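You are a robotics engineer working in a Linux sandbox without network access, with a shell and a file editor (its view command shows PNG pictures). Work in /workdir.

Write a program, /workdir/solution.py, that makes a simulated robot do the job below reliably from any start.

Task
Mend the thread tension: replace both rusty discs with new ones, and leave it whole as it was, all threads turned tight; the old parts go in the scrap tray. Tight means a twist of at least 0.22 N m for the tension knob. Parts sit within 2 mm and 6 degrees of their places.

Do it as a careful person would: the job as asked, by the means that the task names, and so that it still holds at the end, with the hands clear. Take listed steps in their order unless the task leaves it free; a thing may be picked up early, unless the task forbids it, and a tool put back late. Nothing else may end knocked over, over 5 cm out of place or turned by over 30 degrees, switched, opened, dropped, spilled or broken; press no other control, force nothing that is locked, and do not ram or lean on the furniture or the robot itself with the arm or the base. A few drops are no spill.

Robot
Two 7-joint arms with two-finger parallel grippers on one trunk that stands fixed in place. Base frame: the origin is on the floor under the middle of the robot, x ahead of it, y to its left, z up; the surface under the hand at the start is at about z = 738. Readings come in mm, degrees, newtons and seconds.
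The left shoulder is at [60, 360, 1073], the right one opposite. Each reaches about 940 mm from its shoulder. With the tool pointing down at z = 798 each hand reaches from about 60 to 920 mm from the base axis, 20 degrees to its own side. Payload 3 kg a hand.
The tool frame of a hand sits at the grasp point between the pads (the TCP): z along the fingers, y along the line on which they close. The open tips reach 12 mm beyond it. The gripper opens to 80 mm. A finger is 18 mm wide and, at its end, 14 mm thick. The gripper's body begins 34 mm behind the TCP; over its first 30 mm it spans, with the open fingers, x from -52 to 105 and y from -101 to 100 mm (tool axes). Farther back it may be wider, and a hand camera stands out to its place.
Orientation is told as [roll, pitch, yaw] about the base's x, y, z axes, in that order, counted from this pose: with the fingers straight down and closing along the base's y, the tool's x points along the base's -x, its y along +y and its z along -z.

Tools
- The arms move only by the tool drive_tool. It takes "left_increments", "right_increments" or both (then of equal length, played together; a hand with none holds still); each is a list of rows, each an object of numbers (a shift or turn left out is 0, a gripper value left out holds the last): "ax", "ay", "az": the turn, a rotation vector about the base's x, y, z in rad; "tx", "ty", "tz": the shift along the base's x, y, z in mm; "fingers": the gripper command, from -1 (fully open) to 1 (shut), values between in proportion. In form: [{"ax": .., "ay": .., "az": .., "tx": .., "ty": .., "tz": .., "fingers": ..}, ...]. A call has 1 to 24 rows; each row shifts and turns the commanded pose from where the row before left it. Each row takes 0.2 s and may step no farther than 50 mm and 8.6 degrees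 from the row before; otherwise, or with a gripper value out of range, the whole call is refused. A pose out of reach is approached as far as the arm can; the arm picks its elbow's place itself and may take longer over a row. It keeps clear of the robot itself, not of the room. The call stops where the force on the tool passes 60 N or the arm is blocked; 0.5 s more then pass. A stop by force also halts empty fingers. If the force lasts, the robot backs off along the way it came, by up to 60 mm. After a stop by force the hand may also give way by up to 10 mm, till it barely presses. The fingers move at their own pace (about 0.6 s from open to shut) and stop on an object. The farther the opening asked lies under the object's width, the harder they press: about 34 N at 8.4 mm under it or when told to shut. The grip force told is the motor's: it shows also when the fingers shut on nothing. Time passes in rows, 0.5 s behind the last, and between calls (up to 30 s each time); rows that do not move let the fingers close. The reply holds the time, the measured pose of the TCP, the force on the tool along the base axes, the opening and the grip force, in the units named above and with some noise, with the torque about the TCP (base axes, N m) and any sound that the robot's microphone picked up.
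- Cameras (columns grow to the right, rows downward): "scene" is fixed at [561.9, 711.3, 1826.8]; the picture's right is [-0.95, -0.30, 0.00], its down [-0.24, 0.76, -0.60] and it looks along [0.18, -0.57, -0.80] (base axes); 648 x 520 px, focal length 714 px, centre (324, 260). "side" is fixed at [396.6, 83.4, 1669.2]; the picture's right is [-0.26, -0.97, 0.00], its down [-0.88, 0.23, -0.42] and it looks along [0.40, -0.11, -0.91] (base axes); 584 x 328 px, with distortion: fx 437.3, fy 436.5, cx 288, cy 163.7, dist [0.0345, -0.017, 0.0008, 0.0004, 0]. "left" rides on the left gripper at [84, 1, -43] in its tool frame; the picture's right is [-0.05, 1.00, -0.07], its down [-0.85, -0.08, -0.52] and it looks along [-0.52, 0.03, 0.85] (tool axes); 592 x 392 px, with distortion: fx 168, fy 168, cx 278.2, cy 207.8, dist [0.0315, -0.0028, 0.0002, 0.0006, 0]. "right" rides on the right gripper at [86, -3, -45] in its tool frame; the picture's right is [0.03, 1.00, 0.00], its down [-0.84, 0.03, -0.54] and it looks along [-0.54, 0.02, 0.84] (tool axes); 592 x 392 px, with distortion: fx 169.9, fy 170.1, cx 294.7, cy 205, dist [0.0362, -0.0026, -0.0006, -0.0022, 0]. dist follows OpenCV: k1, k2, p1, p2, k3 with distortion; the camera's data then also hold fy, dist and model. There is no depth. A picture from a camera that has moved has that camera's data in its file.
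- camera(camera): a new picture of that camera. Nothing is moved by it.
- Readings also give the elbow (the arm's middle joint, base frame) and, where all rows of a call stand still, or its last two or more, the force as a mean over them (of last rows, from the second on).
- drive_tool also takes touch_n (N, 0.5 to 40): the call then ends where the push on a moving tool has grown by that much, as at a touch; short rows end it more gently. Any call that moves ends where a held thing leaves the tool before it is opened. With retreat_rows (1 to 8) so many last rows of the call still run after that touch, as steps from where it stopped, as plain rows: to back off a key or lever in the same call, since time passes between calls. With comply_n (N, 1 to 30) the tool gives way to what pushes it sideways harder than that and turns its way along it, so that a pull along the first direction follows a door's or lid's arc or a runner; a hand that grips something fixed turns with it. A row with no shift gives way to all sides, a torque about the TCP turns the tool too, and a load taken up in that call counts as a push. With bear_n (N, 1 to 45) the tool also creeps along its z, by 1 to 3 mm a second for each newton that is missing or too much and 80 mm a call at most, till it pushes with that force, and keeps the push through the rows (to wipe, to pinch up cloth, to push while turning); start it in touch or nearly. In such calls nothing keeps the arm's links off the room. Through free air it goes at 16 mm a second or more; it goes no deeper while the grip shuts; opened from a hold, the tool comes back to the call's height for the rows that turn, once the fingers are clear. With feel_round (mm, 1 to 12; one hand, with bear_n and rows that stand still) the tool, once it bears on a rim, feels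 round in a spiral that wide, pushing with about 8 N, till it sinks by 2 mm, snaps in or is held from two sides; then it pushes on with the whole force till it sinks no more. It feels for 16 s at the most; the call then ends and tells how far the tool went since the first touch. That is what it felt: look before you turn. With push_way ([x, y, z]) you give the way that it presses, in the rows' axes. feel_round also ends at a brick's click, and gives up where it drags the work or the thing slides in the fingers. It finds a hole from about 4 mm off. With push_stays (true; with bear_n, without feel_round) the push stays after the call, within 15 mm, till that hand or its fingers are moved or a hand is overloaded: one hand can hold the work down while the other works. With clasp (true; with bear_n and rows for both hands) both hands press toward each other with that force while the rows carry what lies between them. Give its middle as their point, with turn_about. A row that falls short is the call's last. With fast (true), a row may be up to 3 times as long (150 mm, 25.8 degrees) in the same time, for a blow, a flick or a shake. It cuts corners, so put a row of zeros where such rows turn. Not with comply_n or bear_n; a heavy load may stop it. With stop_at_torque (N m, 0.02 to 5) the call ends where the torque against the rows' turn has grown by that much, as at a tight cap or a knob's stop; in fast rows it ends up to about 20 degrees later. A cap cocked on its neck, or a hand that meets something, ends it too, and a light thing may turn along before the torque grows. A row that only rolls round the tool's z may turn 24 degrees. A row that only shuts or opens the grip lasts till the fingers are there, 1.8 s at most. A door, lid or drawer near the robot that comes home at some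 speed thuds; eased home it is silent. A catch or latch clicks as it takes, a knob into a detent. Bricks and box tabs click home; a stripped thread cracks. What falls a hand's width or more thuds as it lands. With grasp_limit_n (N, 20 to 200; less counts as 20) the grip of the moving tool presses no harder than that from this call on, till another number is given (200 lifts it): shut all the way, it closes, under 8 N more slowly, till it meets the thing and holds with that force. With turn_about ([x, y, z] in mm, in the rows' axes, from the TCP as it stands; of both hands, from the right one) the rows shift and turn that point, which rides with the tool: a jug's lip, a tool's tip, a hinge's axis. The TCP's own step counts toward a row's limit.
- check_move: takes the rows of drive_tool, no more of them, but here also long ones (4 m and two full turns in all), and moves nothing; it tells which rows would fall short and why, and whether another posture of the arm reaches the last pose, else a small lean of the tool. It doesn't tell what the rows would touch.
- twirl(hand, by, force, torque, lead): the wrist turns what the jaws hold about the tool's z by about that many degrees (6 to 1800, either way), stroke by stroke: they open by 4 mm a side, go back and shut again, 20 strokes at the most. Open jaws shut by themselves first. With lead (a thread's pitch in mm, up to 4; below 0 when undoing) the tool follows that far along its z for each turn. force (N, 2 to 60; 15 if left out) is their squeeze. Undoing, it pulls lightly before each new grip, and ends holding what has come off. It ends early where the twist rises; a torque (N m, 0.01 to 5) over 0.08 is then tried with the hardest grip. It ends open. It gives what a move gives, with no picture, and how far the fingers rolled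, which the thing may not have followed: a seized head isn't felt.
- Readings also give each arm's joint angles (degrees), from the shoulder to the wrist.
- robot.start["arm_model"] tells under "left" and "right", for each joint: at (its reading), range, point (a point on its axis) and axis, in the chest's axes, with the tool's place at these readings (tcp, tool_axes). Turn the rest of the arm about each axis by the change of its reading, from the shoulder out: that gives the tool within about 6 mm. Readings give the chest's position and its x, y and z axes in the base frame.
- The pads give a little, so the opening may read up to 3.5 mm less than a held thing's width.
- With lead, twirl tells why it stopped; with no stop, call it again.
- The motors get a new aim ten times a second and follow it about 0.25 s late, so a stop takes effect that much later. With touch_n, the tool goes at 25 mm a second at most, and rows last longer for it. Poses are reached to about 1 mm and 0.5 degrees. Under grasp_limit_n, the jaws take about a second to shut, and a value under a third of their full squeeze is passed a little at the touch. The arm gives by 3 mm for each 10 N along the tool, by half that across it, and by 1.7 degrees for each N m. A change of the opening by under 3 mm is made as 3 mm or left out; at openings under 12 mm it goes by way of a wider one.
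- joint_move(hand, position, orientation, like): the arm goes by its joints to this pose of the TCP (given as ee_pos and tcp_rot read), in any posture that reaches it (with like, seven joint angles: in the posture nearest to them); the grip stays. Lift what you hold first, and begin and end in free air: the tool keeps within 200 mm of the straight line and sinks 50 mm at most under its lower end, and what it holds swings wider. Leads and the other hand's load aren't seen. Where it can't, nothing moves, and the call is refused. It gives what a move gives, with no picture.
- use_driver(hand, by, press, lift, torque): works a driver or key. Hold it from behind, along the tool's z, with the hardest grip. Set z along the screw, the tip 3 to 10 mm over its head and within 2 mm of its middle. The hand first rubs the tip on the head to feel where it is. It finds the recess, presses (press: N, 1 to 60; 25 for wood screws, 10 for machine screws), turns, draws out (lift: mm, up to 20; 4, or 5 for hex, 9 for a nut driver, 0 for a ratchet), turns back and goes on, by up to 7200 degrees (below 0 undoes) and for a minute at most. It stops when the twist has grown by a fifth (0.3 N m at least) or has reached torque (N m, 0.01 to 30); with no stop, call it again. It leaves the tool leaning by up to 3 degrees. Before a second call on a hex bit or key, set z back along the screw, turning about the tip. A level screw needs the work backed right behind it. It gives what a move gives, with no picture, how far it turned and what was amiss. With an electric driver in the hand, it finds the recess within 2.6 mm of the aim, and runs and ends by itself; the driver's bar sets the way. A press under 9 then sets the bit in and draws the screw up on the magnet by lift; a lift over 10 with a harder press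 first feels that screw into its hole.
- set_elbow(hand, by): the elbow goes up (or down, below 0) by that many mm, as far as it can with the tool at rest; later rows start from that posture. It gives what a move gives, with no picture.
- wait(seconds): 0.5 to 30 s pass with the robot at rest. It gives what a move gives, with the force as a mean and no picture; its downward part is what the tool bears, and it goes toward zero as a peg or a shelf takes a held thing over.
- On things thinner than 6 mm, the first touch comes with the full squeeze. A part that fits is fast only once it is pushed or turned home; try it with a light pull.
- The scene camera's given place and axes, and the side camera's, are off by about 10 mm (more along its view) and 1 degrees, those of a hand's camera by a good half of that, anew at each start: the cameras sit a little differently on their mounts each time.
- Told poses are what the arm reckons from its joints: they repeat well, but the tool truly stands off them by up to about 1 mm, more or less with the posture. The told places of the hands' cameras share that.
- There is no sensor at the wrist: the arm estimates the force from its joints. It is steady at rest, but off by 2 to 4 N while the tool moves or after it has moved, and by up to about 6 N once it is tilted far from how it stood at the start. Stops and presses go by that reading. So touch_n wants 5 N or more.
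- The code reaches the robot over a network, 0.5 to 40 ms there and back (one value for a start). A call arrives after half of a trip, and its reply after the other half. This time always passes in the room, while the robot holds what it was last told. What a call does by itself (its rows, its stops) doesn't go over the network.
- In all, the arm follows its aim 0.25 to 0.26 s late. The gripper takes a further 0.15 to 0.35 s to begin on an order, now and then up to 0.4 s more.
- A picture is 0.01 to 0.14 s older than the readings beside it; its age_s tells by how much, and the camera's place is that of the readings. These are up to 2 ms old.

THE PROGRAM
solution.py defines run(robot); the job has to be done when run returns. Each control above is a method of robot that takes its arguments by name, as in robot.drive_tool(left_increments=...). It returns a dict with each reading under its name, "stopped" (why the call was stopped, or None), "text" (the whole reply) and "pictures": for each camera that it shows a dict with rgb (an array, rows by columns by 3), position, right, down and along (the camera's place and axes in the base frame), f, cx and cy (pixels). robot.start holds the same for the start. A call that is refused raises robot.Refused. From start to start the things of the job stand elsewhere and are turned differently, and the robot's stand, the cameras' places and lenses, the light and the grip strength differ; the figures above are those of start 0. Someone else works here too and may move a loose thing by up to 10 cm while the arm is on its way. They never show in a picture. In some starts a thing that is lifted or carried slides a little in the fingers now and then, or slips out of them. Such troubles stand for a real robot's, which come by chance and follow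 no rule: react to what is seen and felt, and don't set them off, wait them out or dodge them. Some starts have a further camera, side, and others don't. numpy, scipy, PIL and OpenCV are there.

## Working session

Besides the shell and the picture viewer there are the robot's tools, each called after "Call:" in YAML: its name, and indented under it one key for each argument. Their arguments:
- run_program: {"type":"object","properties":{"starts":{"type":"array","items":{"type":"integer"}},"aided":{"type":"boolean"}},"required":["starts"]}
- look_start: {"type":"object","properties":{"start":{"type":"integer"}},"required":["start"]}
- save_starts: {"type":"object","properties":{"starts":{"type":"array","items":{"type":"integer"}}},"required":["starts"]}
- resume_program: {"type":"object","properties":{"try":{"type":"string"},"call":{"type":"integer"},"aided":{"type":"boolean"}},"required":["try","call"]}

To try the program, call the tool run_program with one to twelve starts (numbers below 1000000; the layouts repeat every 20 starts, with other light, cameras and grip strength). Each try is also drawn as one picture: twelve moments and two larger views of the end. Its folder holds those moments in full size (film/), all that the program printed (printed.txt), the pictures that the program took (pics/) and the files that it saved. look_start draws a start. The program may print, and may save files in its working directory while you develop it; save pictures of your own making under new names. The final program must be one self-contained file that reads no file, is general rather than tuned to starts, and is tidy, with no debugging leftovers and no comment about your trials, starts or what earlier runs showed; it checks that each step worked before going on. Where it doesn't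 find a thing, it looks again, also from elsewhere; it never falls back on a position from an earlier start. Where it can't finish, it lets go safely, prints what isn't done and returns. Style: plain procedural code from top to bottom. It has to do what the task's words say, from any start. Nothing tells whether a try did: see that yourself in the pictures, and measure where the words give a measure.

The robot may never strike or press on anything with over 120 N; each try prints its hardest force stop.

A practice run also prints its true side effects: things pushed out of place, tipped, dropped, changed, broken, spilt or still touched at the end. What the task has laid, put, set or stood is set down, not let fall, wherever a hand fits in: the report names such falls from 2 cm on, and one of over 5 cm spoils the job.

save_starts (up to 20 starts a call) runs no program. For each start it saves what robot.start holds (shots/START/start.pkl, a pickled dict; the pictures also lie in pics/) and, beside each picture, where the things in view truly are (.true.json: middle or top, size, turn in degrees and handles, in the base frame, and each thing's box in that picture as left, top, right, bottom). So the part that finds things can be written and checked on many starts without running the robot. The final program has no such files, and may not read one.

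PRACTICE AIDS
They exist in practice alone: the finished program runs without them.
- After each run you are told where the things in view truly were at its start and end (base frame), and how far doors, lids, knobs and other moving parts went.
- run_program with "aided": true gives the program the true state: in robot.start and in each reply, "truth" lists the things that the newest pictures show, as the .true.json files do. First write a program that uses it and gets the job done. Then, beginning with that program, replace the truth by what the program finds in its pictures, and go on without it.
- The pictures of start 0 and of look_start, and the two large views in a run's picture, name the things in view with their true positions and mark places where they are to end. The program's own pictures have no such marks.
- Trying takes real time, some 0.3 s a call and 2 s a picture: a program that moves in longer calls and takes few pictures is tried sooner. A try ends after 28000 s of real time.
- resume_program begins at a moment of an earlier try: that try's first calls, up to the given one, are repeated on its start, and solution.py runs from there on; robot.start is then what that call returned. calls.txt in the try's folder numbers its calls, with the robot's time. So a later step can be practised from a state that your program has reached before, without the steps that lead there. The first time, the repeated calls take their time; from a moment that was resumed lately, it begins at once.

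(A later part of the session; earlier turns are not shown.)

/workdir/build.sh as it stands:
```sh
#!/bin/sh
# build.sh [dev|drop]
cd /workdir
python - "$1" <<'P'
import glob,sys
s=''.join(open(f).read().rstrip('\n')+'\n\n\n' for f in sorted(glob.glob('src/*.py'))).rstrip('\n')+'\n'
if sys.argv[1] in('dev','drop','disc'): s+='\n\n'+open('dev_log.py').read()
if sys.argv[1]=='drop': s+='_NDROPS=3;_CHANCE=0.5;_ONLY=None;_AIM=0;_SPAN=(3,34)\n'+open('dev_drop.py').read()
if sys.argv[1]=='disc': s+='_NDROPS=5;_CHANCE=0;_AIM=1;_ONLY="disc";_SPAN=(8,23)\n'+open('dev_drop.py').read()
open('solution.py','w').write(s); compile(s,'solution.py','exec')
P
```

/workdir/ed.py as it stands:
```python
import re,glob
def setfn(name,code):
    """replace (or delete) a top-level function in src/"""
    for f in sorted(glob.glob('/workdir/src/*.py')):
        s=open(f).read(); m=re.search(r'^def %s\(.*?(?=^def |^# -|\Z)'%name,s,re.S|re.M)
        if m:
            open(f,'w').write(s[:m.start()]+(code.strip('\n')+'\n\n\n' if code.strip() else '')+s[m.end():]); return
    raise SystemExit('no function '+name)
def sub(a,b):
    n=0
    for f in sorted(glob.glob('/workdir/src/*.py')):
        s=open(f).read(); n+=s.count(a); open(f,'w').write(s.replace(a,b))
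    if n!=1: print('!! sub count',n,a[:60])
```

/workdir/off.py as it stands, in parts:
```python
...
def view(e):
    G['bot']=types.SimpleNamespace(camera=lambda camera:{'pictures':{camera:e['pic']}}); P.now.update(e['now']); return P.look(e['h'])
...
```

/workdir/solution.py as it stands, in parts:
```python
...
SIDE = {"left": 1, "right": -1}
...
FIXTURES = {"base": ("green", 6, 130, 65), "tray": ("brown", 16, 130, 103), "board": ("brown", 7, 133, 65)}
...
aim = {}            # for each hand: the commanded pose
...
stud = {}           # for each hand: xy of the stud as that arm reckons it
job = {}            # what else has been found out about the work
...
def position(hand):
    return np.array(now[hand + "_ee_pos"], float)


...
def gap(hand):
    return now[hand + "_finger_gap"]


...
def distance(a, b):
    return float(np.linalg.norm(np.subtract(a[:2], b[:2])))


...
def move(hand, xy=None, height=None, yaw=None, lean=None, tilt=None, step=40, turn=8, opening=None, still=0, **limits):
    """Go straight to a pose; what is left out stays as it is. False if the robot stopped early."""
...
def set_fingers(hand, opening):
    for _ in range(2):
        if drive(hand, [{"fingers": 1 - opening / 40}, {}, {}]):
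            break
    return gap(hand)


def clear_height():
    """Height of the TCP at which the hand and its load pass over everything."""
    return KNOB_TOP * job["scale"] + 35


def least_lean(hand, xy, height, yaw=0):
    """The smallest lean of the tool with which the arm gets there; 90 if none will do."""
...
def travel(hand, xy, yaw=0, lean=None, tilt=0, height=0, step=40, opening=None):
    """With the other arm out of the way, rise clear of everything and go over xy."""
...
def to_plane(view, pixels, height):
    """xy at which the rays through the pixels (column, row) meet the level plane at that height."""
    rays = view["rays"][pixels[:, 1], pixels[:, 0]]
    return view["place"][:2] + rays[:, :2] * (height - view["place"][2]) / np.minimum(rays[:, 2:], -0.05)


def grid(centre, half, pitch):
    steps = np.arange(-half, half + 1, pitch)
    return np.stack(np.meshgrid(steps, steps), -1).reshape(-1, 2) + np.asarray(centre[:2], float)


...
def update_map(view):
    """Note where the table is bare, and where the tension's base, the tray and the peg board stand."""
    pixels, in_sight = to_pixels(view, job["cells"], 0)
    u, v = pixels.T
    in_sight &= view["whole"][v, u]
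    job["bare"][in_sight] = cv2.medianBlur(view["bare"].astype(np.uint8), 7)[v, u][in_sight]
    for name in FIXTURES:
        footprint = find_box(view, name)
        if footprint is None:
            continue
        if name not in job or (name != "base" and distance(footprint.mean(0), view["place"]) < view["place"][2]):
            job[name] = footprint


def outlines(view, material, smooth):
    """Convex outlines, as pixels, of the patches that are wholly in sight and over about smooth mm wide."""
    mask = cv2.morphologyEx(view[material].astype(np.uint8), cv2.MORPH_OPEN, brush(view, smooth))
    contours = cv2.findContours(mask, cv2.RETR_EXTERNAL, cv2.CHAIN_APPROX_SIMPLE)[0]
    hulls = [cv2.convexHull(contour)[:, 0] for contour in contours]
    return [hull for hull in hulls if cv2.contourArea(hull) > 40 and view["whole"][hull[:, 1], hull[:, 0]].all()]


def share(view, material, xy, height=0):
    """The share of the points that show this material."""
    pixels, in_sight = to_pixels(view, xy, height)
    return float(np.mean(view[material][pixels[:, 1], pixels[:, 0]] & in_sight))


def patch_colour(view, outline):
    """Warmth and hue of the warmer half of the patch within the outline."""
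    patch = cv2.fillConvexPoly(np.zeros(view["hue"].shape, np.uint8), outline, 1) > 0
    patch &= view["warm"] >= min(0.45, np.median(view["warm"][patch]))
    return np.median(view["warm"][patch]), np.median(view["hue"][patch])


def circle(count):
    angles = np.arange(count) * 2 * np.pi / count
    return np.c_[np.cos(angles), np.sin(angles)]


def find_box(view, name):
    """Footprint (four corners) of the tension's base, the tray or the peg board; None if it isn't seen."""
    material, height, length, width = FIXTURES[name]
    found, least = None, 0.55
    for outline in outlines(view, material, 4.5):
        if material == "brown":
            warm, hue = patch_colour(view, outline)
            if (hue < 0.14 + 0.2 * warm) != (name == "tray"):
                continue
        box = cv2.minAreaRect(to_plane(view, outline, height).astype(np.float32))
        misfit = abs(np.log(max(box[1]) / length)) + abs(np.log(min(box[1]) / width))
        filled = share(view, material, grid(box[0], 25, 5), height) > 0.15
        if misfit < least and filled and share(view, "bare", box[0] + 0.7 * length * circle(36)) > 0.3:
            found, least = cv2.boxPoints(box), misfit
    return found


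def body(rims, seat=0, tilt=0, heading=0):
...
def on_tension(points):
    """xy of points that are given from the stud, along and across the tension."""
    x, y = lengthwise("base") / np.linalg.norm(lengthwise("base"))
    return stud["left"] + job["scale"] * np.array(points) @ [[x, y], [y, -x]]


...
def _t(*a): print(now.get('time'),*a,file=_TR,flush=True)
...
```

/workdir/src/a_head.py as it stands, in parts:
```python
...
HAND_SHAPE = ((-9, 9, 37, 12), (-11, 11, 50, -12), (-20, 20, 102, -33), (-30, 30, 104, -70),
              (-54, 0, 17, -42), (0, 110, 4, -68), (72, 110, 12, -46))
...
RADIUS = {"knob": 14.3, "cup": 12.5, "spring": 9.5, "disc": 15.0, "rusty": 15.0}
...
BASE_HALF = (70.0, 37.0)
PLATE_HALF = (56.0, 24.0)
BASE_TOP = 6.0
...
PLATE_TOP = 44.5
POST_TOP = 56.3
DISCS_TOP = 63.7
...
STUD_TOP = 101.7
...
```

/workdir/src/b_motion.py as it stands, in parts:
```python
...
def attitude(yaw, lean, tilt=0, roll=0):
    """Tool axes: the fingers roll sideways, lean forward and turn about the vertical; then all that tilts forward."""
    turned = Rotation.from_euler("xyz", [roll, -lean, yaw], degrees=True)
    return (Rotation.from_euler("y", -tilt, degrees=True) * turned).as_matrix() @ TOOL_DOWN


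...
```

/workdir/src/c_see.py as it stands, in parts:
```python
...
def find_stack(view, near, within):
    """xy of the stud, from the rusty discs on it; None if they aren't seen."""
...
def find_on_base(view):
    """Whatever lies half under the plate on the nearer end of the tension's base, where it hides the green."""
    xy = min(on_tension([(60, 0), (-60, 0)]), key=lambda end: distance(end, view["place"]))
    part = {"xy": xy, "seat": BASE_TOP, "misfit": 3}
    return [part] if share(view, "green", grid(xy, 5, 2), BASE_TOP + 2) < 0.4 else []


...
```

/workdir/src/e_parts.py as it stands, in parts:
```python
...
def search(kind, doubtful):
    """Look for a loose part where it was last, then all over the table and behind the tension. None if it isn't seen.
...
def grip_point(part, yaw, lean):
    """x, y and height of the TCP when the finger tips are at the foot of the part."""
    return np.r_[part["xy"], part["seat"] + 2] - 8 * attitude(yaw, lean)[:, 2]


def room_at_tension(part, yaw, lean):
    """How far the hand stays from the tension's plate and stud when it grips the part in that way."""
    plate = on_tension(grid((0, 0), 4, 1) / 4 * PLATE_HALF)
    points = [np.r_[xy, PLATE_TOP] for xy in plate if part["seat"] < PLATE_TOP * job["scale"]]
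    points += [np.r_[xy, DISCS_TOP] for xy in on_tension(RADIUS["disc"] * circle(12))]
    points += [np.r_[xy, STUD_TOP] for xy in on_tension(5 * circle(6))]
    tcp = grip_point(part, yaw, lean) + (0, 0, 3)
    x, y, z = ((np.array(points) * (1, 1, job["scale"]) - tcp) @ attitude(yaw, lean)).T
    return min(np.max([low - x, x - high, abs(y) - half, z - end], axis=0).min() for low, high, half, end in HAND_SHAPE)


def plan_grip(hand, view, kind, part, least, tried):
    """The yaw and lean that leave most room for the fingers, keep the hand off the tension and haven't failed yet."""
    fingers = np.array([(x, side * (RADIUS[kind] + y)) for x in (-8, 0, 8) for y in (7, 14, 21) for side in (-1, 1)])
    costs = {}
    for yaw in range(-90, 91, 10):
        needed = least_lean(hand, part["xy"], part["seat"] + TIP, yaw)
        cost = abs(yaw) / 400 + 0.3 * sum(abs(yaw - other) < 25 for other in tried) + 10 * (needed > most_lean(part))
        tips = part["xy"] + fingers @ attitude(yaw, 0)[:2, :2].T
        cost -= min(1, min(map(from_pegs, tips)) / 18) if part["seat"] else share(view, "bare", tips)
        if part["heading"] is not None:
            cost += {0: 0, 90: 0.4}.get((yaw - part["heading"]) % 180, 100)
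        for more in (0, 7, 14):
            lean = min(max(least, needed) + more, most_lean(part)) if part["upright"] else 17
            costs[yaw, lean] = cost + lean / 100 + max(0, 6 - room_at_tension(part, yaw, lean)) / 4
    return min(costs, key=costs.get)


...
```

View /tmp/a.png

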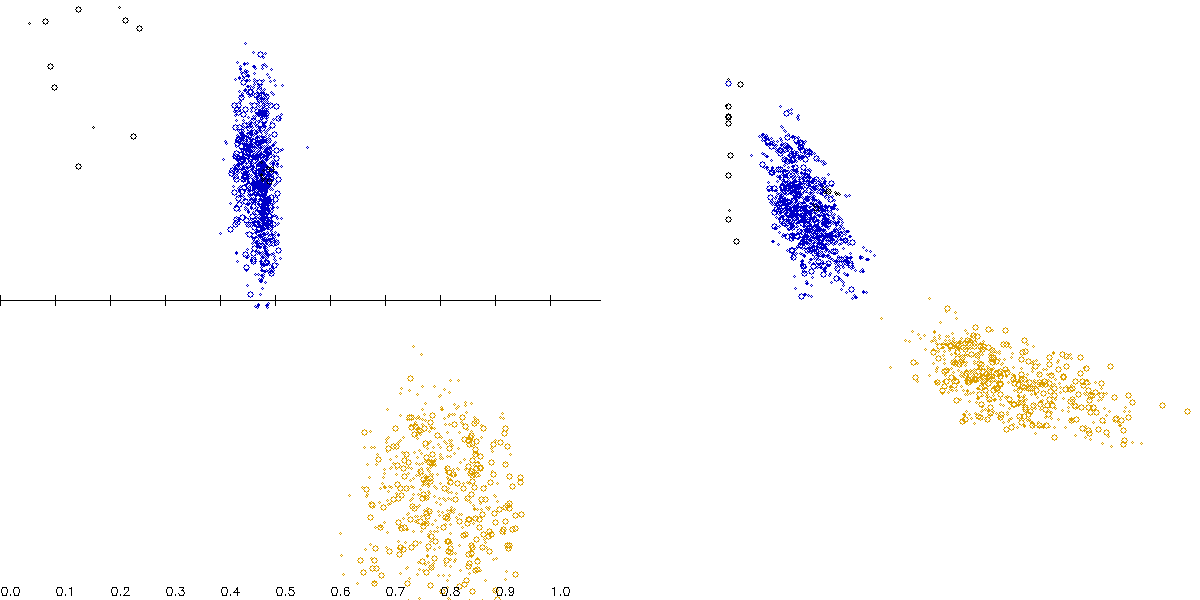

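```bash
cd /workdir && cat > e20.py <<'P'
from ed import *
setfn('find_box','''
def find_box(view, name):
    """Footprint (four corners) of the tension's base, the tray or the peg board; None if it isn't seen."""
    material, height, length, width = FIXTURES[name]
    found, least = None, 0.55
    for outline in outlines(view, material, 4.5):
        box = cv2.minAreaRect(to_plane(view, outline, height).astype(np.float32))
        warm, hue = patch_colour(view, outline)
        broad_and_yellow = min(box[1]) / max(box[1]) + 0.2 * warm - hue > 0.5
        if material == "brown" and broad_and_yellow != (name == "tray"):
            continue
        misfit = abs(np.log(max(box[1]) / length)) + abs(np.log(min(box[1]) / width))
        filled = share(view, material, grid(box[0], 25, 5), height) > 0.15
        if misfit < least and filled and share(view, "bare", box[0] + 0.7 * length * circle(36)) > 0.3:
            found, least = cv2.boxPoints(box), misfit
    return found
''')
sub('''    for name in FIXTURES:
        footprint = find_box(view, name)
        if footprint is None:
            continue
        if name not in job or (name != "base" and distance(footprint.mean(0), view["place"]) < view["place"][2]):
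''','''    for name, slant in (("base", 0), ("tray", 2), ("board", 1)):
        footprint = find_box(view, name)
        if footprint is None:
            continue
        if name not in job or distance(footprint.mean(0), view["place"]) < slant * view["place"][2]:
''')
P
python e20.py
cat > dev_place.py <<'P'
# put discs at awkward places instead of their goal
_rng=np.random.default_rng(); _todo={'rusty':list(_rng.permutation(['end','behind']))[:1],'disc':list(_rng.permutation(['end','behind','front','end']))[:3]}
_fit0=fit
def fit(kind,seat):
    if kind=='cup': raise RuntimeError('discs ok')
    return _fit0(kind,seat)
_carry0=carry
def carry(hand,kind,xy,*a,**k):
    if _todo.get(kind) and aim[hand]['lean']<(31 if kind=='rusty' else 10):
        w=_todo[kind][0]; L=aim[hand]['lean']; s=SIDE[hand]
        if w=='end':
            to=on_tension([(s*_rng.uniform(54,62),0)])[0]; out=(to-stud[hand])/distance(to,stud[hand]); yaw=np.degrees(np.arctan2(-out[1],-out[0])); lean=25
            travel(hand,to+30*out,np.clip(yaw,-100,100),lean); move(hand,height=42,step=5,touch_n=8); move(hand,to+4*out,28,step=3,touch_n=8)
        else:
            to=on_tension([(_rng.choice([-1,1])*_rng.uniform(15,50),_rng.uniform(54,64)*(1 if w=='behind' else -1))])[0]; out=np.zeros(2)
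            lean=least_lean(hand,to,30)
            if lean>10: _todo[kind].pop(0); return _carry0(hand,kind,xy,*a,**k)
            travel(hand,to,0,lean if w=='behind' else max(lean,13)); move(hand,height=26,step=5,touch_n=8)
        _todo[kind].pop(0); _t('* DROP left the tool',w,to-stud[hand]); set_fingers(hand,gap(hand)+8); move(hand,position(hand)[:2]+25*out,50); move(hand,height=clear_height()); set_fingers(hand,0)
        job['last place'][kind]=stud[hand]
        return False
    return _carry0(hand,kind,xy,*a,**k)
P
sed -i "s/in('dev','drop','disc')/in('dev','drop','disc','place')/; s/^open('solution.py','w')/if sys.argv[1]=='place': s+=open('dev_place.py').read()\nopen('solution.py','w')/" build.sh && ./build.sh place && tail -3 solution.py
```

```text
        job['last place'][kind]=stud[hand]
        return False
    return _carry0(hand,kind,xy,*a,**k)
```

Call:
run_program:
  starts: [142,157,145,146]
  aided: true

```text
start 142: the simulator could not run this start; take another

start 157: the simulator could not run this start; take another

start 145: the simulator could not run this start; take another

start 146: the simulator could not run this start; take another
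```

```bash
cd /workdir; ls -d runs/05[4-9]*; for d in runs/055*; do echo $d; ls $d; tail -3 $d/printed.txt; tail -3 $d/trace.txt | cut -c1-200; done 2>&1 | head -40; free -m; df -h /workdir /tmp | tail -2
```

```text
runs/054_start0
runs/055*
ls: cannot access 'runs/055*': No such file or directory
tail: cannot open 'runs/055*/printed.txt' for reading: No such file or directory
tail: cannot open 'runs/055*/trace.txt' for reading: No such file or directory
               total        used        free      shared  buff/cache   available
Mem:            3984         374        3575          13         284        3610
Swap:              0           0           0
/dev/vda        252G  8.6G   73G  11% /
/dev/vda        252G  8.6G   73G  11% /
```

Call:
run_program:
  starts: [262,277,265,266]
  aided: true

```text
start 262: the program ran to its end; ended at 568 s after 336 calls; force stops 0; side effects: none; picture: runs/056_start262/film.png
truly, at the start (base frame, mm): tension disc middle [789.0, -115.0, 752.0], turned 79.0 degrees; tension disc middle [771.0, -179.0, 752.0], turned 79.0 degrees; spring cup middle [713.0, 101.0, 800.0], turned -83.0 degrees; tension spring middle [713.0, 101.0, 812.0], turned -83.0 degrees; tension knob middle [713.0, 101.0, 836.0], turned -13.0 degrees; rusty disc middle [713.0, 101.0, 790.0], turned -83.0 degrees; rusty disc middle [713.0, 101.0, 794.0], turned -83.0 degrees; scrap tray top [683.0, 275.0, 735.0], turned -53.0 degrees; peg board middle [780.0, -148.0, 744.0], turned -106.0 degrees; scrap tray middle [683.0, 275.0, 743.0], turned -53.0 degrees
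truly, at the end (base frame, mm): tension disc middle [661.0, 127.0, 744.0], turned 85.0 degrees; tension disc middle [713.0, 101.0, 790.0], turned 79.0 degrees; spring cup middle [534.0, 100.0, 735.0], turned -83.0 degrees; tension spring middle [534.0, 100.0, 747.0], turned -83.0 degrees; tension knob middle [639.0, 128.0, 742.0], turned -51.0 degrees; rusty disc middle [689.0, 272.0, 737.0], turned -83.0 degrees; rusty disc middle [695.0, 272.0, 741.0], turned -88.0 degrees; scrap tray top [684.0, 275.0, 735.0], turned -53.0 degrees; scrap tray middle [684.0, 275.0, 743.0], turned -53.0 degrees
Stopped: the disc was not found
Not done: the tension is not whole and tight with two new discs.

start 277: the program ran to its end; ended at 801 s after 470 calls; force stops 0; side effects: none; picture: runs/056_start277/film.png
truly, at the start (base frame, mm): tension disc middle [674.0, -162.0, 761.0], turned 63.0 degrees; tension disc middle [633.0, -221.0, 761.0], turned 82.0 degrees; spring cup middle [672.0, -31.0, 814.0], turned -97.0 degrees; tension spring middle [672.0, -31.0, 827.0], turned -97.0 degrees; tension knob middle [672.0, -31.0, 853.0], turned -50.0 degrees; rusty disc middle [672.0, -31.0, 803.0], turned -97.0 degrees; rusty disc middle [672.0, -31.0, 807.0], turned -97.0 degrees; scrap tray top [753.0, 173.0, 742.0], turned -46.0 degrees; peg board middle [654.0, -192.0, 752.0], turned -124.0 degrees; scrap tray middle [753.0, 173.0, 750.0], turned -46.0 degrees
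truly, at the end (base frame, mm): tension disc middle [672.0, -30.0, 807.0], turned 109.0 degrees; tension disc middle [672.0, -30.0, 803.0], turned 83.0 degrees; spring cup middle [490.0, -30.0, 743.0], turned -97.0 degrees; tension spring middle [490.0, -30.0, 756.0], turned -97.0 degrees; tension knob middle [490.0, 50.0, 750.0], turned 43.0 degrees; rusty disc middle [752.0, 172.0, 744.0], turned -98.0 degrees; rusty disc middle [758.0, 172.0, 748.0], turned -95.0 degrees; scrap tray top [755.0, 172.0, 742.0], turned -46.0 degrees; peg board middle [649.0, -225.0, 752.0], turned -126.0 degrees
Stopped: discs ok
Not done: the tension is not whole and tight with two new discs.

start 265: the program ran to its end; ended at 724 s after 430 calls; force stops 0; side effects: none; picture: runs/056_start265/film.png
truly, at the start (base frame, mm): tension disc middle [640.0, -269.0, 767.0], turned -65.0 degrees; tension disc middle [636.0, -335.0, 767.0], turned 93.0 degrees; spring cup middle [668.0, -106.0, 814.0], turned -96.0 degrees; tension spring middle [668.0, -106.0, 826.0], turned -96.0 degrees; tension knob middle [668.0, -106.0, 849.0], turned 157.0 degrees; rusty disc middle [668.0, -106.0, 804.0], turned -96.0 degrees; rusty disc middle [668.0, -106.0, 808.0], turned -96.0 degrees; scrap tray top [633.0, 74.0, 750.0], turned -112.0 degrees; scrap tray middle [633.0, 74.0, 759.0], turned -112.0 degrees; peg board middle [638.0, -302.0, 759.0], turned -93.0 degrees
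truly, at the end (base frame, mm): tension disc middle [668.0, -106.0, 808.0], turned -54.0 degrees; tension disc middle [668.0, -105.0, 804.0], turned 126.0 degrees; spring cup middle [489.0, -104.0, 751.0], turned -97.0 degrees; tension spring middle [489.0, -104.0, 762.0], turned -97.0 degrees; tension knob middle [491.0, -25.0, 757.0], turned -108.0 degrees; rusty disc middle [635.0, 76.0, 752.0], turned -72.0 degrees; rusty disc middle [635.0, 76.0, 756.0], turned -72.0 degrees; scrap tray top [633.0, 74.0, 750.0], turned -112.0 degrees; peg board middle [637.0, -311.0, 759.0], turned -93.0 degrees
Stopped: discs ok
Not done: the tension is not whole and tight with two new discs.

start 266: the program ran to its end; ended at 1163 s after 699 calls; force stops 0; side effects: none; picture: runs/056_start266/film.png
truly, at the start (base frame, mm): tension disc middle [555.0, -174.0, 751.0], turned 129.0 degrees; tension disc middle [591.0, -229.0, 751.0], turned -61.0 degrees; spring cup middle [724.0, 13.0, 799.0], turned -101.0 degrees; tension spring middle [724.0, 13.0, 811.0], turned -101.0 degrees; tension knob middle [724.0, 13.0, 834.0], turned 4.0 degrees; rusty disc middle [724.0, 13.0, 793.0], turned -101.0 degrees; scrap tray top [763.0, 265.0, 734.0], turned -115.0 degrees; peg board middle [573.0, -201.0, 744.0], turned -56.0 degrees; scrap tray middle [763.0, 265.0, 743.0], turned -115.0 degrees
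truly, at the end (base frame, mm): tension disc middle [724.0, 13.0, 789.0], turned 157.0 degrees; tension disc middle [741.0, 97.0, 732.0], turned -161.0 degrees; spring cup middle [545.0, 15.0, 735.0], turned -103.0 degrees; tension spring middle [546.0, 15.0, 747.0], turned -102.0 degrees; tension knob middle [545.0, 94.0, 741.0], turned -84.0 degrees; rusty disc middle [765.0, 264.0, 736.0], turned -89.0 degrees; rusty disc middle [767.0, 264.0, 740.0], turned -96.0 degrees; scrap tray top [763.0, 265.0, 734.0], turned -115.0 degrees; peg board middle [573.0, -202.0, 744.0], turned -56.0 degrees
Stopped: the disc could not be picked up
Not done: the tension is not whole and tight with two new discs.
```

```bash
cd /workdir && cat > pl.py <<'P'
import glob,re,sys,numpy as np
for f in sorted(glob.glob(sys.argv[1]+'/trace.txt')):
    L=open(f).read().split('\n'); print('\n==',f.split('/')[1],end=''); on=False
    st=next(np.array([float(m[1]),float(m[2])]) for l in L[::-1] for m in [re.search(r'\* find_stack.*-> \[\s*(\S+)\s+(\S+)\s*\]',l)] if m); prev=None
    for i,l in enumerate(L):
        if 'DROP' in l or ('left the tool' in l and not any('DROP' in x for x in L[i-2:i])): on=True; print('\n @'+l.split()[0],l.split('tool')[-1][:24] if 'DROP' in l else 'REAL',end='')
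        elif '* both_in_tray' in l: print('\n BOTH',l.split()[-1],re.search(r'(\S+)\s*\] e',L[i-1] if '] e' in L[i-1] else L[i-2])[1],end=''); on=False
        elif not on: pass
        elif '# pic' in l:
            s=[(m[1][0],*(np.array([int(m[2]),int(m[3])])-st).round().astype(int).tolist(),int(m[4]),m[5]) for m in re.finditer(r'([ny]_disc)\[(-?\d+),(-?\d+),(\d+)\](\d*)',l)]
            s=' '.join('%s(%d,%d,%d)%s'%x for x in s if 10<np.hypot(x[1],x[2])<128)
            if s and s!=prev: print(' '+s,end=''); prev=s
        elif '* draw_out' in l: print(' DRAW',end='')
        elif '* pick_up' in l: print(' P(s%s,%s)%s'%(re.search(r'seat:(\d+)',l)[1],re.search(r'\}, (-?\d+, \d+)',l)[1],'-' if l.endswith('None') else '+'),end='')
        elif '* search' in l and l.endswith('None'): print(' NOTSEEN',end='')
        elif '* thread_on' in l: print(' T'+('+' if l.endswith('True') else '-'),end='')
        elif 'passed its limit' in l: print(' FORCE',end='')
print()
P
python pl.py 'runs/056*'; grep -h "draw_out" runs/056_start277/trace.txt | head -12 | cut -c1-170
```

```text
== 056_start262
 @175.7 REAL
 @251.9  behind [59.7 42.6] y(57,44,733) y(62,43,737) y(62,43,737) y(57,44,733) y(62,43,737) P(s0,0, 0)+ NOTSEEN
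 BOTH True 23.4
 @422.3  front [-56.8  27.4] n(-51,27,744)51 P(s19,0, 1)+ T+ NOTSEEN
== 056_start265
 @256.4  end [ -7.1 -54.5] y(-7,-56,756) y(-7,-56,759) DRAW y(-12,-99,748) y(-12,-99,752) P(s0,60, 0)+ NOTSEEN
 BOTH True 23.3
 @462.3  end [ -7.7 -59.5] n(-8,-59,756) P(s18,0, 0)+
 @507.5  behind [ 52.8 -39.9] n(53,-40,748) n(-8,-59,756) P(s0,-10, 0)- n(-8,-59,756) P(s0,20, 0)+
 @584.5  end [ -7.9 -60.8] n(-7,-60,759) n(-8,-59,756) DRAW n(-11,-101,752) n(-12,-99,748) P(s0,50, 0)+ T+
== 056_start266
 @269.5  behind [ 54.4 -40.5] y(54,-41,732) y(57,-40,736) y(57,-40,736) y(54,-41,732) y(57,-40,736) P(s0,-10, 11)+ NOTSEEN
 BOTH True 23.1
 @445.5  end [10.5 55. ] n(11,54,740) P(s18,0, 0)+
 @504.9  behind [ 53.1 -32.2] n(53,-31,732) n(11,54,740) P(s0,-10, 2)+
 @598.9  end [-11.5 -60.2] n(-11,-62,740) n(11,54,740) DRAW n(-16,-94,732) n(11,54,740) P(s0,60, 0)+ T+ n(11,54,740) DRAW n(17,85,732) P(s0,-90, 7)- P(s0,-90, 7)- P(s0,-90, 7)- P(s0,-90, 7)- P(s0,-60, 13)- P(s0,50, 0)- P(s0,-90, 7)- P(s0,-60, 13)- P(s0,50, 0)- P(s0,-90, 7)- P(s0,-60, 13)- P(s0,50, 0)- P(s0,-90, 7)-
== 056_start277
 @262.4  behind [ 63.8 -29.3] y(62,-28,740) y(68,-28,744) P(s0,0, 4)+ NOTSEEN
 BOTH True 23.8
 @423.6  front [-66.2 -11.2] n(-63,-10,740) P(s0,0, 13)+ T+ P(s21,0, 0)+
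 @520.8  behind [70. 14.] n(73,16,740) P(s0,-10, 0)+
 @607.3  end [ -8.7 -61.3] n(-6,-60,748) DRAW n(-12,-86,745)18 P(s0,70, 7)- n(10,-100,740) P(s0,-60, 0)- P(s0,70, 7)+ T+
662.7   r travel<draw_out<fetch 24 [ 659.8 -115.4  160.9] e [ 1.4 10.4 -0.2] [0.1, 31.3, -65.8] F [0.0, -1.0, -0.2] Tz 0.09 g 0.0
664.8   r travel<draw_out<fetch 8 [ 657.  -125.2  161.3] e [-1.4  0.6  0.2] [-0.3, 37.7, -98.5] F [1.3, -0.1, -1.9] Tz 0.21 g 0.0
665.5   r settle<travel<draw_out 1 [ 658.3 -124.6  161.2] e [-0.1  1.2  0.1] [-0.1, 38.1, -98.3] F [1.2, -0.1, -2.7] Tz 0.2 g 0.0
666.3   r settle<travel<draw_out 1 [ 658.5 -125.4  161.1] e [0.1 0.4 0. ] [0.0, 38.1, -97.8] F [1.8, -1.5, -2.6] Tz 0.24 g 0.0
671.5   r draw_out<fetch<fit 23 [ 658.5 -125.8   50.4] e [ 0.1 -0.   0.4] [-0.1, 38.1, -97.8] F [-0.3, -1.1, -1.7] Tz 0.23 g 0.0
673.6   r draw_out<fetch<fit 8 [663.  -96.4  31.5] e [ 0.4 -0.3  0.5] [-0.1, 38.1, -97.8] F [0.5, -0.6, -1.2] Tz 0.17 g 0.0
675.1   r touch_down<draw_out<fetch 8 [663.4 -96.2  27.1] e [ 0.8 -0.1 12.1] [-0.1, 38.1, -97.8] F [1.2, -0.5, -1.7] Tz 0.35 g 0.0 STOP stopped in row 5 (right hand): the
675.8   r touch_down<draw_out<fetch 1 [662.4 -96.5  33.6] e [-1.  -0.3 -0.5] [-0.1, 38.1, -97.8] F [0.4, -0.8, -2.6] Tz 0.15 g 0.0
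677.6   r touch_down<draw_out<fetch 10 [663.2 -96.3  27.1] e [-0.2 -0.1 12.1] [-0.1, 38.1, -97.8] F [1.4, -1.1, -1.3] Tz 0.29 g 0.0 STOP stopped in row 6 (right hand): th
681.1   r draw_out<fetch<fit 15 [ 655.8 -140.7   17.2] e [-0.5 -0.1 -9.9] [0.3, 38.2, -97.5] F [1.2, 1.3, 7.3] Tz 0.29 g 0.0
682.5   r draw_out<fetch<fit 4 [ 650.8 -166.3   43.4] e [-1.5 -0.8 -3.8] [-0.3, 37.9, -97.9] F [1.4, -0.3, -2.2] Tz 0.19 g 0.0
682.5 * draw_out ([662.6 -96.1]) -> None
```

```bash
cd /workdir && n=$(grep -n "\* draw_out" runs/056_start266/trace.txt | tail -1 | cut -d: -f1); sed -n "$((n-4)),$((n+130))p" runs/056_start266/trace.txt | grep -E "draw_out|pick_up" | grep -v let_go | cut -c1-165 | head -52
```

```text
823.5   l touch_down<draw_out<fetch 1 [735.5  72.8  29.2] e [-0.8  2.4 -3.2] [-0.1, 37.9, 79.4] F [0.9, 2.3, -7.9] Tz 0.08 g 0.0
825.5   l touch_down<draw_out<fetch 9 [735.8  70.7  25.4] e [-0.5  0.3 10.4] [-0.2, 38.1, 79.3] F [-0.6, -1.9, -1.9] Tz 0.21 g 0.0 STOP stopped in row 7 (left hand):
829.1   l draw_out<fetch<fit 16 [744.7 116.1  15.8] e [ 0.5  0.3 -9.6] [-0.1, 38.1, 79.3] F [0.9, -1.4, 1.0] Tz -0.11 g 0.0
830.5   l draw_out<fetch<fit 4 [748.8 140.7  45.6] e [-0.6  0.  -0.2] [-0.2, 38.0, 79.3] F [-0.5, -1.2, 0.6] Tz 0.12 g 0.0
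830.5 * draw_out ([735.8  71.6]) -> None
852.6   l pick_up<fetch<fit 1 [741.   96.7 105.3] e [ 0.1 -0.1  0.3] [-0.1, -7.1, -89.6] F [0.9, -0.1, -0.5] Tz 0.06 g 43.8
855.3   l pick_up<fetch<fit 11 [740.7  96.5  52.6] e [-0.2 -0.3  0.6] [-0.1, -7.0, -89.7] F [-0.2, 0.2, 0.9] Tz 0.21 g 43.8
857.0   l pick_up<fetch<fit 6 [741.6  96.9  22.8] e [0.7 0.1 0.8] [-0.1, -7.1, -89.7] F [-0.5, 0.6, 1.1] Tz 0.15 g 43.8
858.1   l touch_down<pick_up<fetch 8 [740.7  96.5  20. ] e [-0.2 -0.3 13. ] [-0.1, -7.1, -89.7] F [0.6, 0.8, 1.5] Tz 0.16 g 43.8 STOP stopped in row 3 (left hand): t
858.8   l touch_down<pick_up<fetch 1 [741.4  97.   26.8] e [ 0.7  0.5 -0.2] [0.0, -7.1, -89.7] F [-0.6, 0.2, 0.9] Tz 0.25 g 43.8
860.5   l touch_down<pick_up<fetch 10 [740.8  96.2  20.1] e [ 0.1 -0.3 13.1] [-0.1, -7.1, -89.7] F [-1.5, -0.7, 2.5] Tz 0.08 g 43.8 STOP stopped in row 6 (left hand)
861.2   l pick_up<fetch<fit 1 [740.9  96.2  20.1] e [ 0.1  0.  -0.7] [-0.1, -7.1, -89.7] F [-1.6, -0.4, 2.4] Tz 0.08 g 43.8
862.7   l set_fingers<pick_up<fetch 3 [740.9  96.4  20.9] e [0.1 0.2 0.1] [-0.1, -7.1, -89.7] F [-1.7, -0.5, 1.6] Tz 0.13 g 0.0
866.1 * pick_up (left, disc, {xy:[740.9  95.8] seat:0 misfit:0.33 upright:True heading:None}, -90, 7) -> None
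876.8   l pick_up<fetch<fit 1 [740.4  96.3 105.5] e [-0.7 -0.8  0.5] [0.0, -7.2, -90.0] F [0.1, -0.7, 1.5] Tz 0.02 g 44.2
880.3   l pick_up<fetch<fit 11 [741.   97.2  52.5] e [-0.1  0.1  0.5] [0.0, -7.2, -90.1] F [0.1, 0.7, 0.0] Tz 0.09 g 44.2
882.0   l pick_up<fetch<fit 6 [740.8  97.6  22.2] e [-0.3  0.5  0.2] [0.0, -7.2, -90.1] F [-0.5, -0.7, 1.0] Tz 0.11 g 44.2
883.4   l touch_down<pick_up<fetch 8 [740.9  97.5  19.6] e [-0.2  0.4 12.6] [-0.1, -7.2, -90.1] F [0.5, -1.4, 1.5] Tz 0.06 g 44.2 STOP stopped in row 5 (left hand): 
884.1   l touch_down<pick_up<fetch 1 [740.9  97.5  26.7] e [0.  0.  0.1] [0.0, -7.2, -90.1] F [0.7, -1.1, 0.2] Tz -0.01 g 44.2
885.7   l touch_down<pick_up<fetch 10 [741.1  97.7  19.7] e [ 0.2  0.2 12.7] [-0.1, -7.2, -90.1] F [-0.6, -0.6, 2.0] Tz -0.05 g 44.2 STOP stopped in row 6 (left hand
886.4   l pick_up<fetch<fit 1 [741.2  97.7  19.8] e [ 0.1  0.  -0.6] [0.0, -7.2, -90.1] F [-0.8, -0.3, 2.0] Tz -0.05 g 44.2
888.1   l set_fingers<pick_up<fetch 3 [741.1  97.7  20.2] e [ 0.   0.  -0.2] [0.0, -7.2, -90.1] F [-1.2, -0.1, 2.5] Tz -0.05 g 0.0
891.7 * pick_up (left, disc, {xy:[741.1  96.1] seat:0 misfit:0.39 upright:True heading:None}, -90, 7) -> None
901.8   l pick_up<fetch<fit 1 [741.1  95.7 104.5] e [ 0.1 -1.5 -0.5] [-0.1, -6.9, -90.2] F [1.5, -1.1, 0.5] Tz 0.1 g 44.2
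905.2   l pick_up<fetch<fit 11 [741.4  97.7  52.1] e [0.4 0.5 0.1] [0.0, -7.0, -90.2] F [0.9, 1.2, 0.5] Tz 0.0 g 44.2
906.9   l pick_up<fetch<fit 6 [741.2  97.1  21.5] e [ 0.2 -0.1 -0.5] [-0.1, -7.0, -90.2] F [-1.0, -3.5, 0.7] Tz 0.08 g 44.2
908.3   l touch_down<pick_up<fetch 8 [741.6  97.3  19.7] e [ 0.6  0.1 12.7] [-0.1, -7.0, -90.2] F [-0.9, -0.9, 0.3] Tz 0.13 g 44.2 STOP stopped in row 4 (left hand):
909.0   l touch_down<pick_up<fetch 1 [741.1  96.7  26.4] e [-0.5 -0.6 -0.3] [0.0, -6.9, -90.2] F [-3.0, -0.2, -0.6] Tz 0.23 g 44.2
910.5   l touch_down<pick_up<fetch 10 [741.3  97.   19.9] e [-0.3 -0.3 12.9] [-0.1, -7.0, -90.2] F [-2.0, -0.3, 2.6] Tz 0.32 g 44.2 STOP stopped in row 5 (left hand)
911.4   l pick_up<fetch<fit 1 [741.1  96.9  20.8] e [-0.2 -0.1  0.2] [0.0, -7.0, -90.2] F [-0.3, 1.2, 2.0] Tz 0.16 g 44.2
912.9   l set_fingers<pick_up<fetch 3 [741.3  96.9  20.5] e [ 0.  -0.1 -0.1] [0.0, -7.0, -90.2] F [0.0, 1.1, 1.9] Tz 0.13 g 0.0
916.3 * pick_up (left, disc, {xy:[741.   96.2] seat:0 misfit:0.35 upright:True heading:None}, -90, 7) -> None
927.0   l pick_up<fetch<fit 1 [741.5  96.8 105.8] e [ 0.  -0.3  0.8] [0.1, -6.9, -90.3] F [-0.4, -1.4, 0.0] Tz 0.14 g 44.2
929.7   l pick_up<fetch<fit 11 [741.5  97.8  52.8] e [0.  0.7 0.8] [0.1, -6.9, -90.2] F [-2.3, -0.1, 0.3] Tz 0.16 g 44.2
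930.4   l settle<pick_up<fetch 1 [741.8  97.9  51.8] e [ 0.3  0.8 -0.2] [0.1, -6.9, -89.7] F [-2.4, 0.6, 0.4] Tz 0.02 g 44.2
932.1   l pick_up<fetch<fit 6 [741.4  97.3  22.2] e [-0.1  0.2  0.2] [0.1, -6.9, -89.8] F [-0.1, 0.9, 0.7] Tz 0.11 g 44.2
933.5   l touch_down<pick_up<fetch 8 [741.8  97.7  19.5] e [ 0.3  0.6 12.5] [0.0, -6.9, -89.8] F [-0.3, 0.2, 1.3] Tz 0.1 g 44.2 STOP stopped in row 5 (left hand): th
934.2   l touch_down<pick_up<fetch 1 [741.5  97.7  26.6] e [-0.3  0.   0.1] [0.1, -6.9, -89.7] F [-0.2, -1.9, 1.2] Tz 0.16 g 44.2
935.8   l touch_down<pick_up<fetch 10 [741.6  97.3  19.8] e [-0.2 -0.4 12.8] [0.1, -6.9, -89.7] F [-1.4, 1.2, 1.8] Tz 0.17 g 44.2 STOP stopped in row 6 (left hand): 
936.5   l pick_up<fetch<fit 1 [741.7  97.4  19.8] e [ 0.1  0.1 -0.7] [0.1, -6.9, -89.7] F [-1.4, 1.2, 1.7] Tz 0.18 g 44.2
938.2   l set_fingers<pick_up<fetch 3 [741.5  97.5  20.2] e [-0.1  0.2 -0.3] [0.1, -6.9, -89.7] F [-1.2, 0.0, 0.9] Tz 0.13 g 0.0
941.6 * pick_up (left, disc, {xy:[741.5  96.1] seat:0 misfit:0.47 upright:True heading:None}, -90, 7) -> None
951.9   l pick_up<fetch<fit 6 [740.8  97.6 104.7] e [ 0.5 -0.1 -0.3] [0.2, -13.0, -59.8] F [1.5, 0.4, 1.5] Tz 0.1 g 44.2
954.6   l pick_up<fetch<fit 11 [740.5  97.5  51.7] e [ 0.2 -0.2 -0.3] [0.2, -13.0, -60.0] F [-0.1, 0.0, 0.8] Tz 0.09 g 44.2
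956.3   l pick_up<fetch<fit 6 [740.2  97.4  24.2] e [-0.1 -0.3  2.2] [0.0, -13.1, -60.0] F [-0.5, -0.1, 3.8] Tz 0.16 g 44.2
957.5   l touch_down<pick_up<fetch 8 [740.1  97.4  24.1] e [-0.2 -0.3 17.1] [-0.2, -13.1, -60.0] F [0.0, -0.1, 0.8] Tz 0.06 g 44.2 STOP stopped in row 3 (left hand):
958.2   l touch_down<pick_up<fetch 1 [740.5  97.7  30.4] e [ 0.4  0.3 -0.7] [-0.1, -13.1, -60.0] F [0.5, 0.2, -0.9] Tz 0.09 g 44.2
960.0   l touch_down<pick_up<fetch 13 [740.5  98.1  24.1] e [ 0.4  0.7 17.1] [-0.2, -13.1, -60.0] F [-0.7, 0.9, 1.8] Tz 0.08 g 44.2 STOP stopped in row 6 (left hand)
960.7   l pick_up<fetch<fit 1 [740.6  98.   24.1] e [ 0.1 -0.1 -0.7] [-0.1, -13.1, -60.0] F [-0.4, 0.9, 1.8] Tz 0.06 g 44.2
962.2   l set_fingers<pick_up<fetch 3 [740.6  97.9  25.2] e [ 0.1 -0.2  0.4] [-0.1, -13.1, -60.0] F [0.7, -1.0, 0.5] Tz 0.16 g 0.0
965.6 * pick_up (left, disc, {xy:[741.2  96.2] seat:0 misfit:0.33 upright:True heading:None}, -60, 13.00) -> None
977.7   l pick_up<fetch<fit 18 [742.2  96.  105.1] e [1.1 0.  0.1] [-0.1, -0.1, 50.5] F [0.5, 0.5, 2.5] Tz -0.07 g 44.2
```

```bash
cd /workdir && cat > e21.py <<'P'
from ed import *
setfn('room_at_tension','''
def room_at_tension(part, yaw, lean):
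    """How far the hand stays from the tension when it grips the part in that way."""
    square = grid((0, 0), 10, 1) / 10
    levels = ((square * BASE_HALF, BASE_TOP), (square * PLATE_HALF, PLATE_TOP),
              (RADIUS["disc"] * circle(12), DISCS_TOP), (5 * circle(6), STUD_TOP))
    points = np.vstack([np.c_[on_tension(shape), np.full(len(shape), top * job["scale"])] for shape, top in levels])
    tcp = grip_point(part, yaw, lean) + (0, 0, 3)
    x, y, z = ((points[points[:, 2] > part["seat"]] - tcp) @ attitude(yaw, lean)).T
    return min(np.max([low - x, x - high, abs(y) - half, z - end], axis=0).min() for low, high, half, end in HAND_SHAPE)
''')
sub('for yaw in range(-90, 91, 10):','for yaw in range(-100, 101, 10):')
sub('0.3 * sum(abs(yaw - other) < 25','0.6 * sum(abs(yaw - other) < 25')
sub('on_tension([(60, 0), (-60, 0)])','on_tension([(61, 0), (-61, 0)])')
P
python e21.py; sed -i "s/\['end','behind','front','end'\]))\[:3\]/['end','behind','front','side']))[:3]/" dev_place.py
python - <<'P'
s=open('/workdir/dev_place.py').read()
s=s.replace("if w=='end':","if w in('end','side'):").replace("(s*_rng.uniform(54,62),0)","(s*_rng.uniform(54,62),0) if w=='end' else (s*_rng.uniform(76,88),_rng.uniform(-30,30))")
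s=s.replace("    if _todo.get(kind) and","    if _todo.get(kind) and (kind=='rusty' or _n[0]) and").replace("def fit(kind,seat):\n","_n=[0]\ndef fit(kind,seat):\n    _n[0]=seat>(POST_TOP+2)*job['scale']\n")
open('/workdir/dev_place.py','w').write(s)
P
./build.sh place
```

```text
(no output)
```

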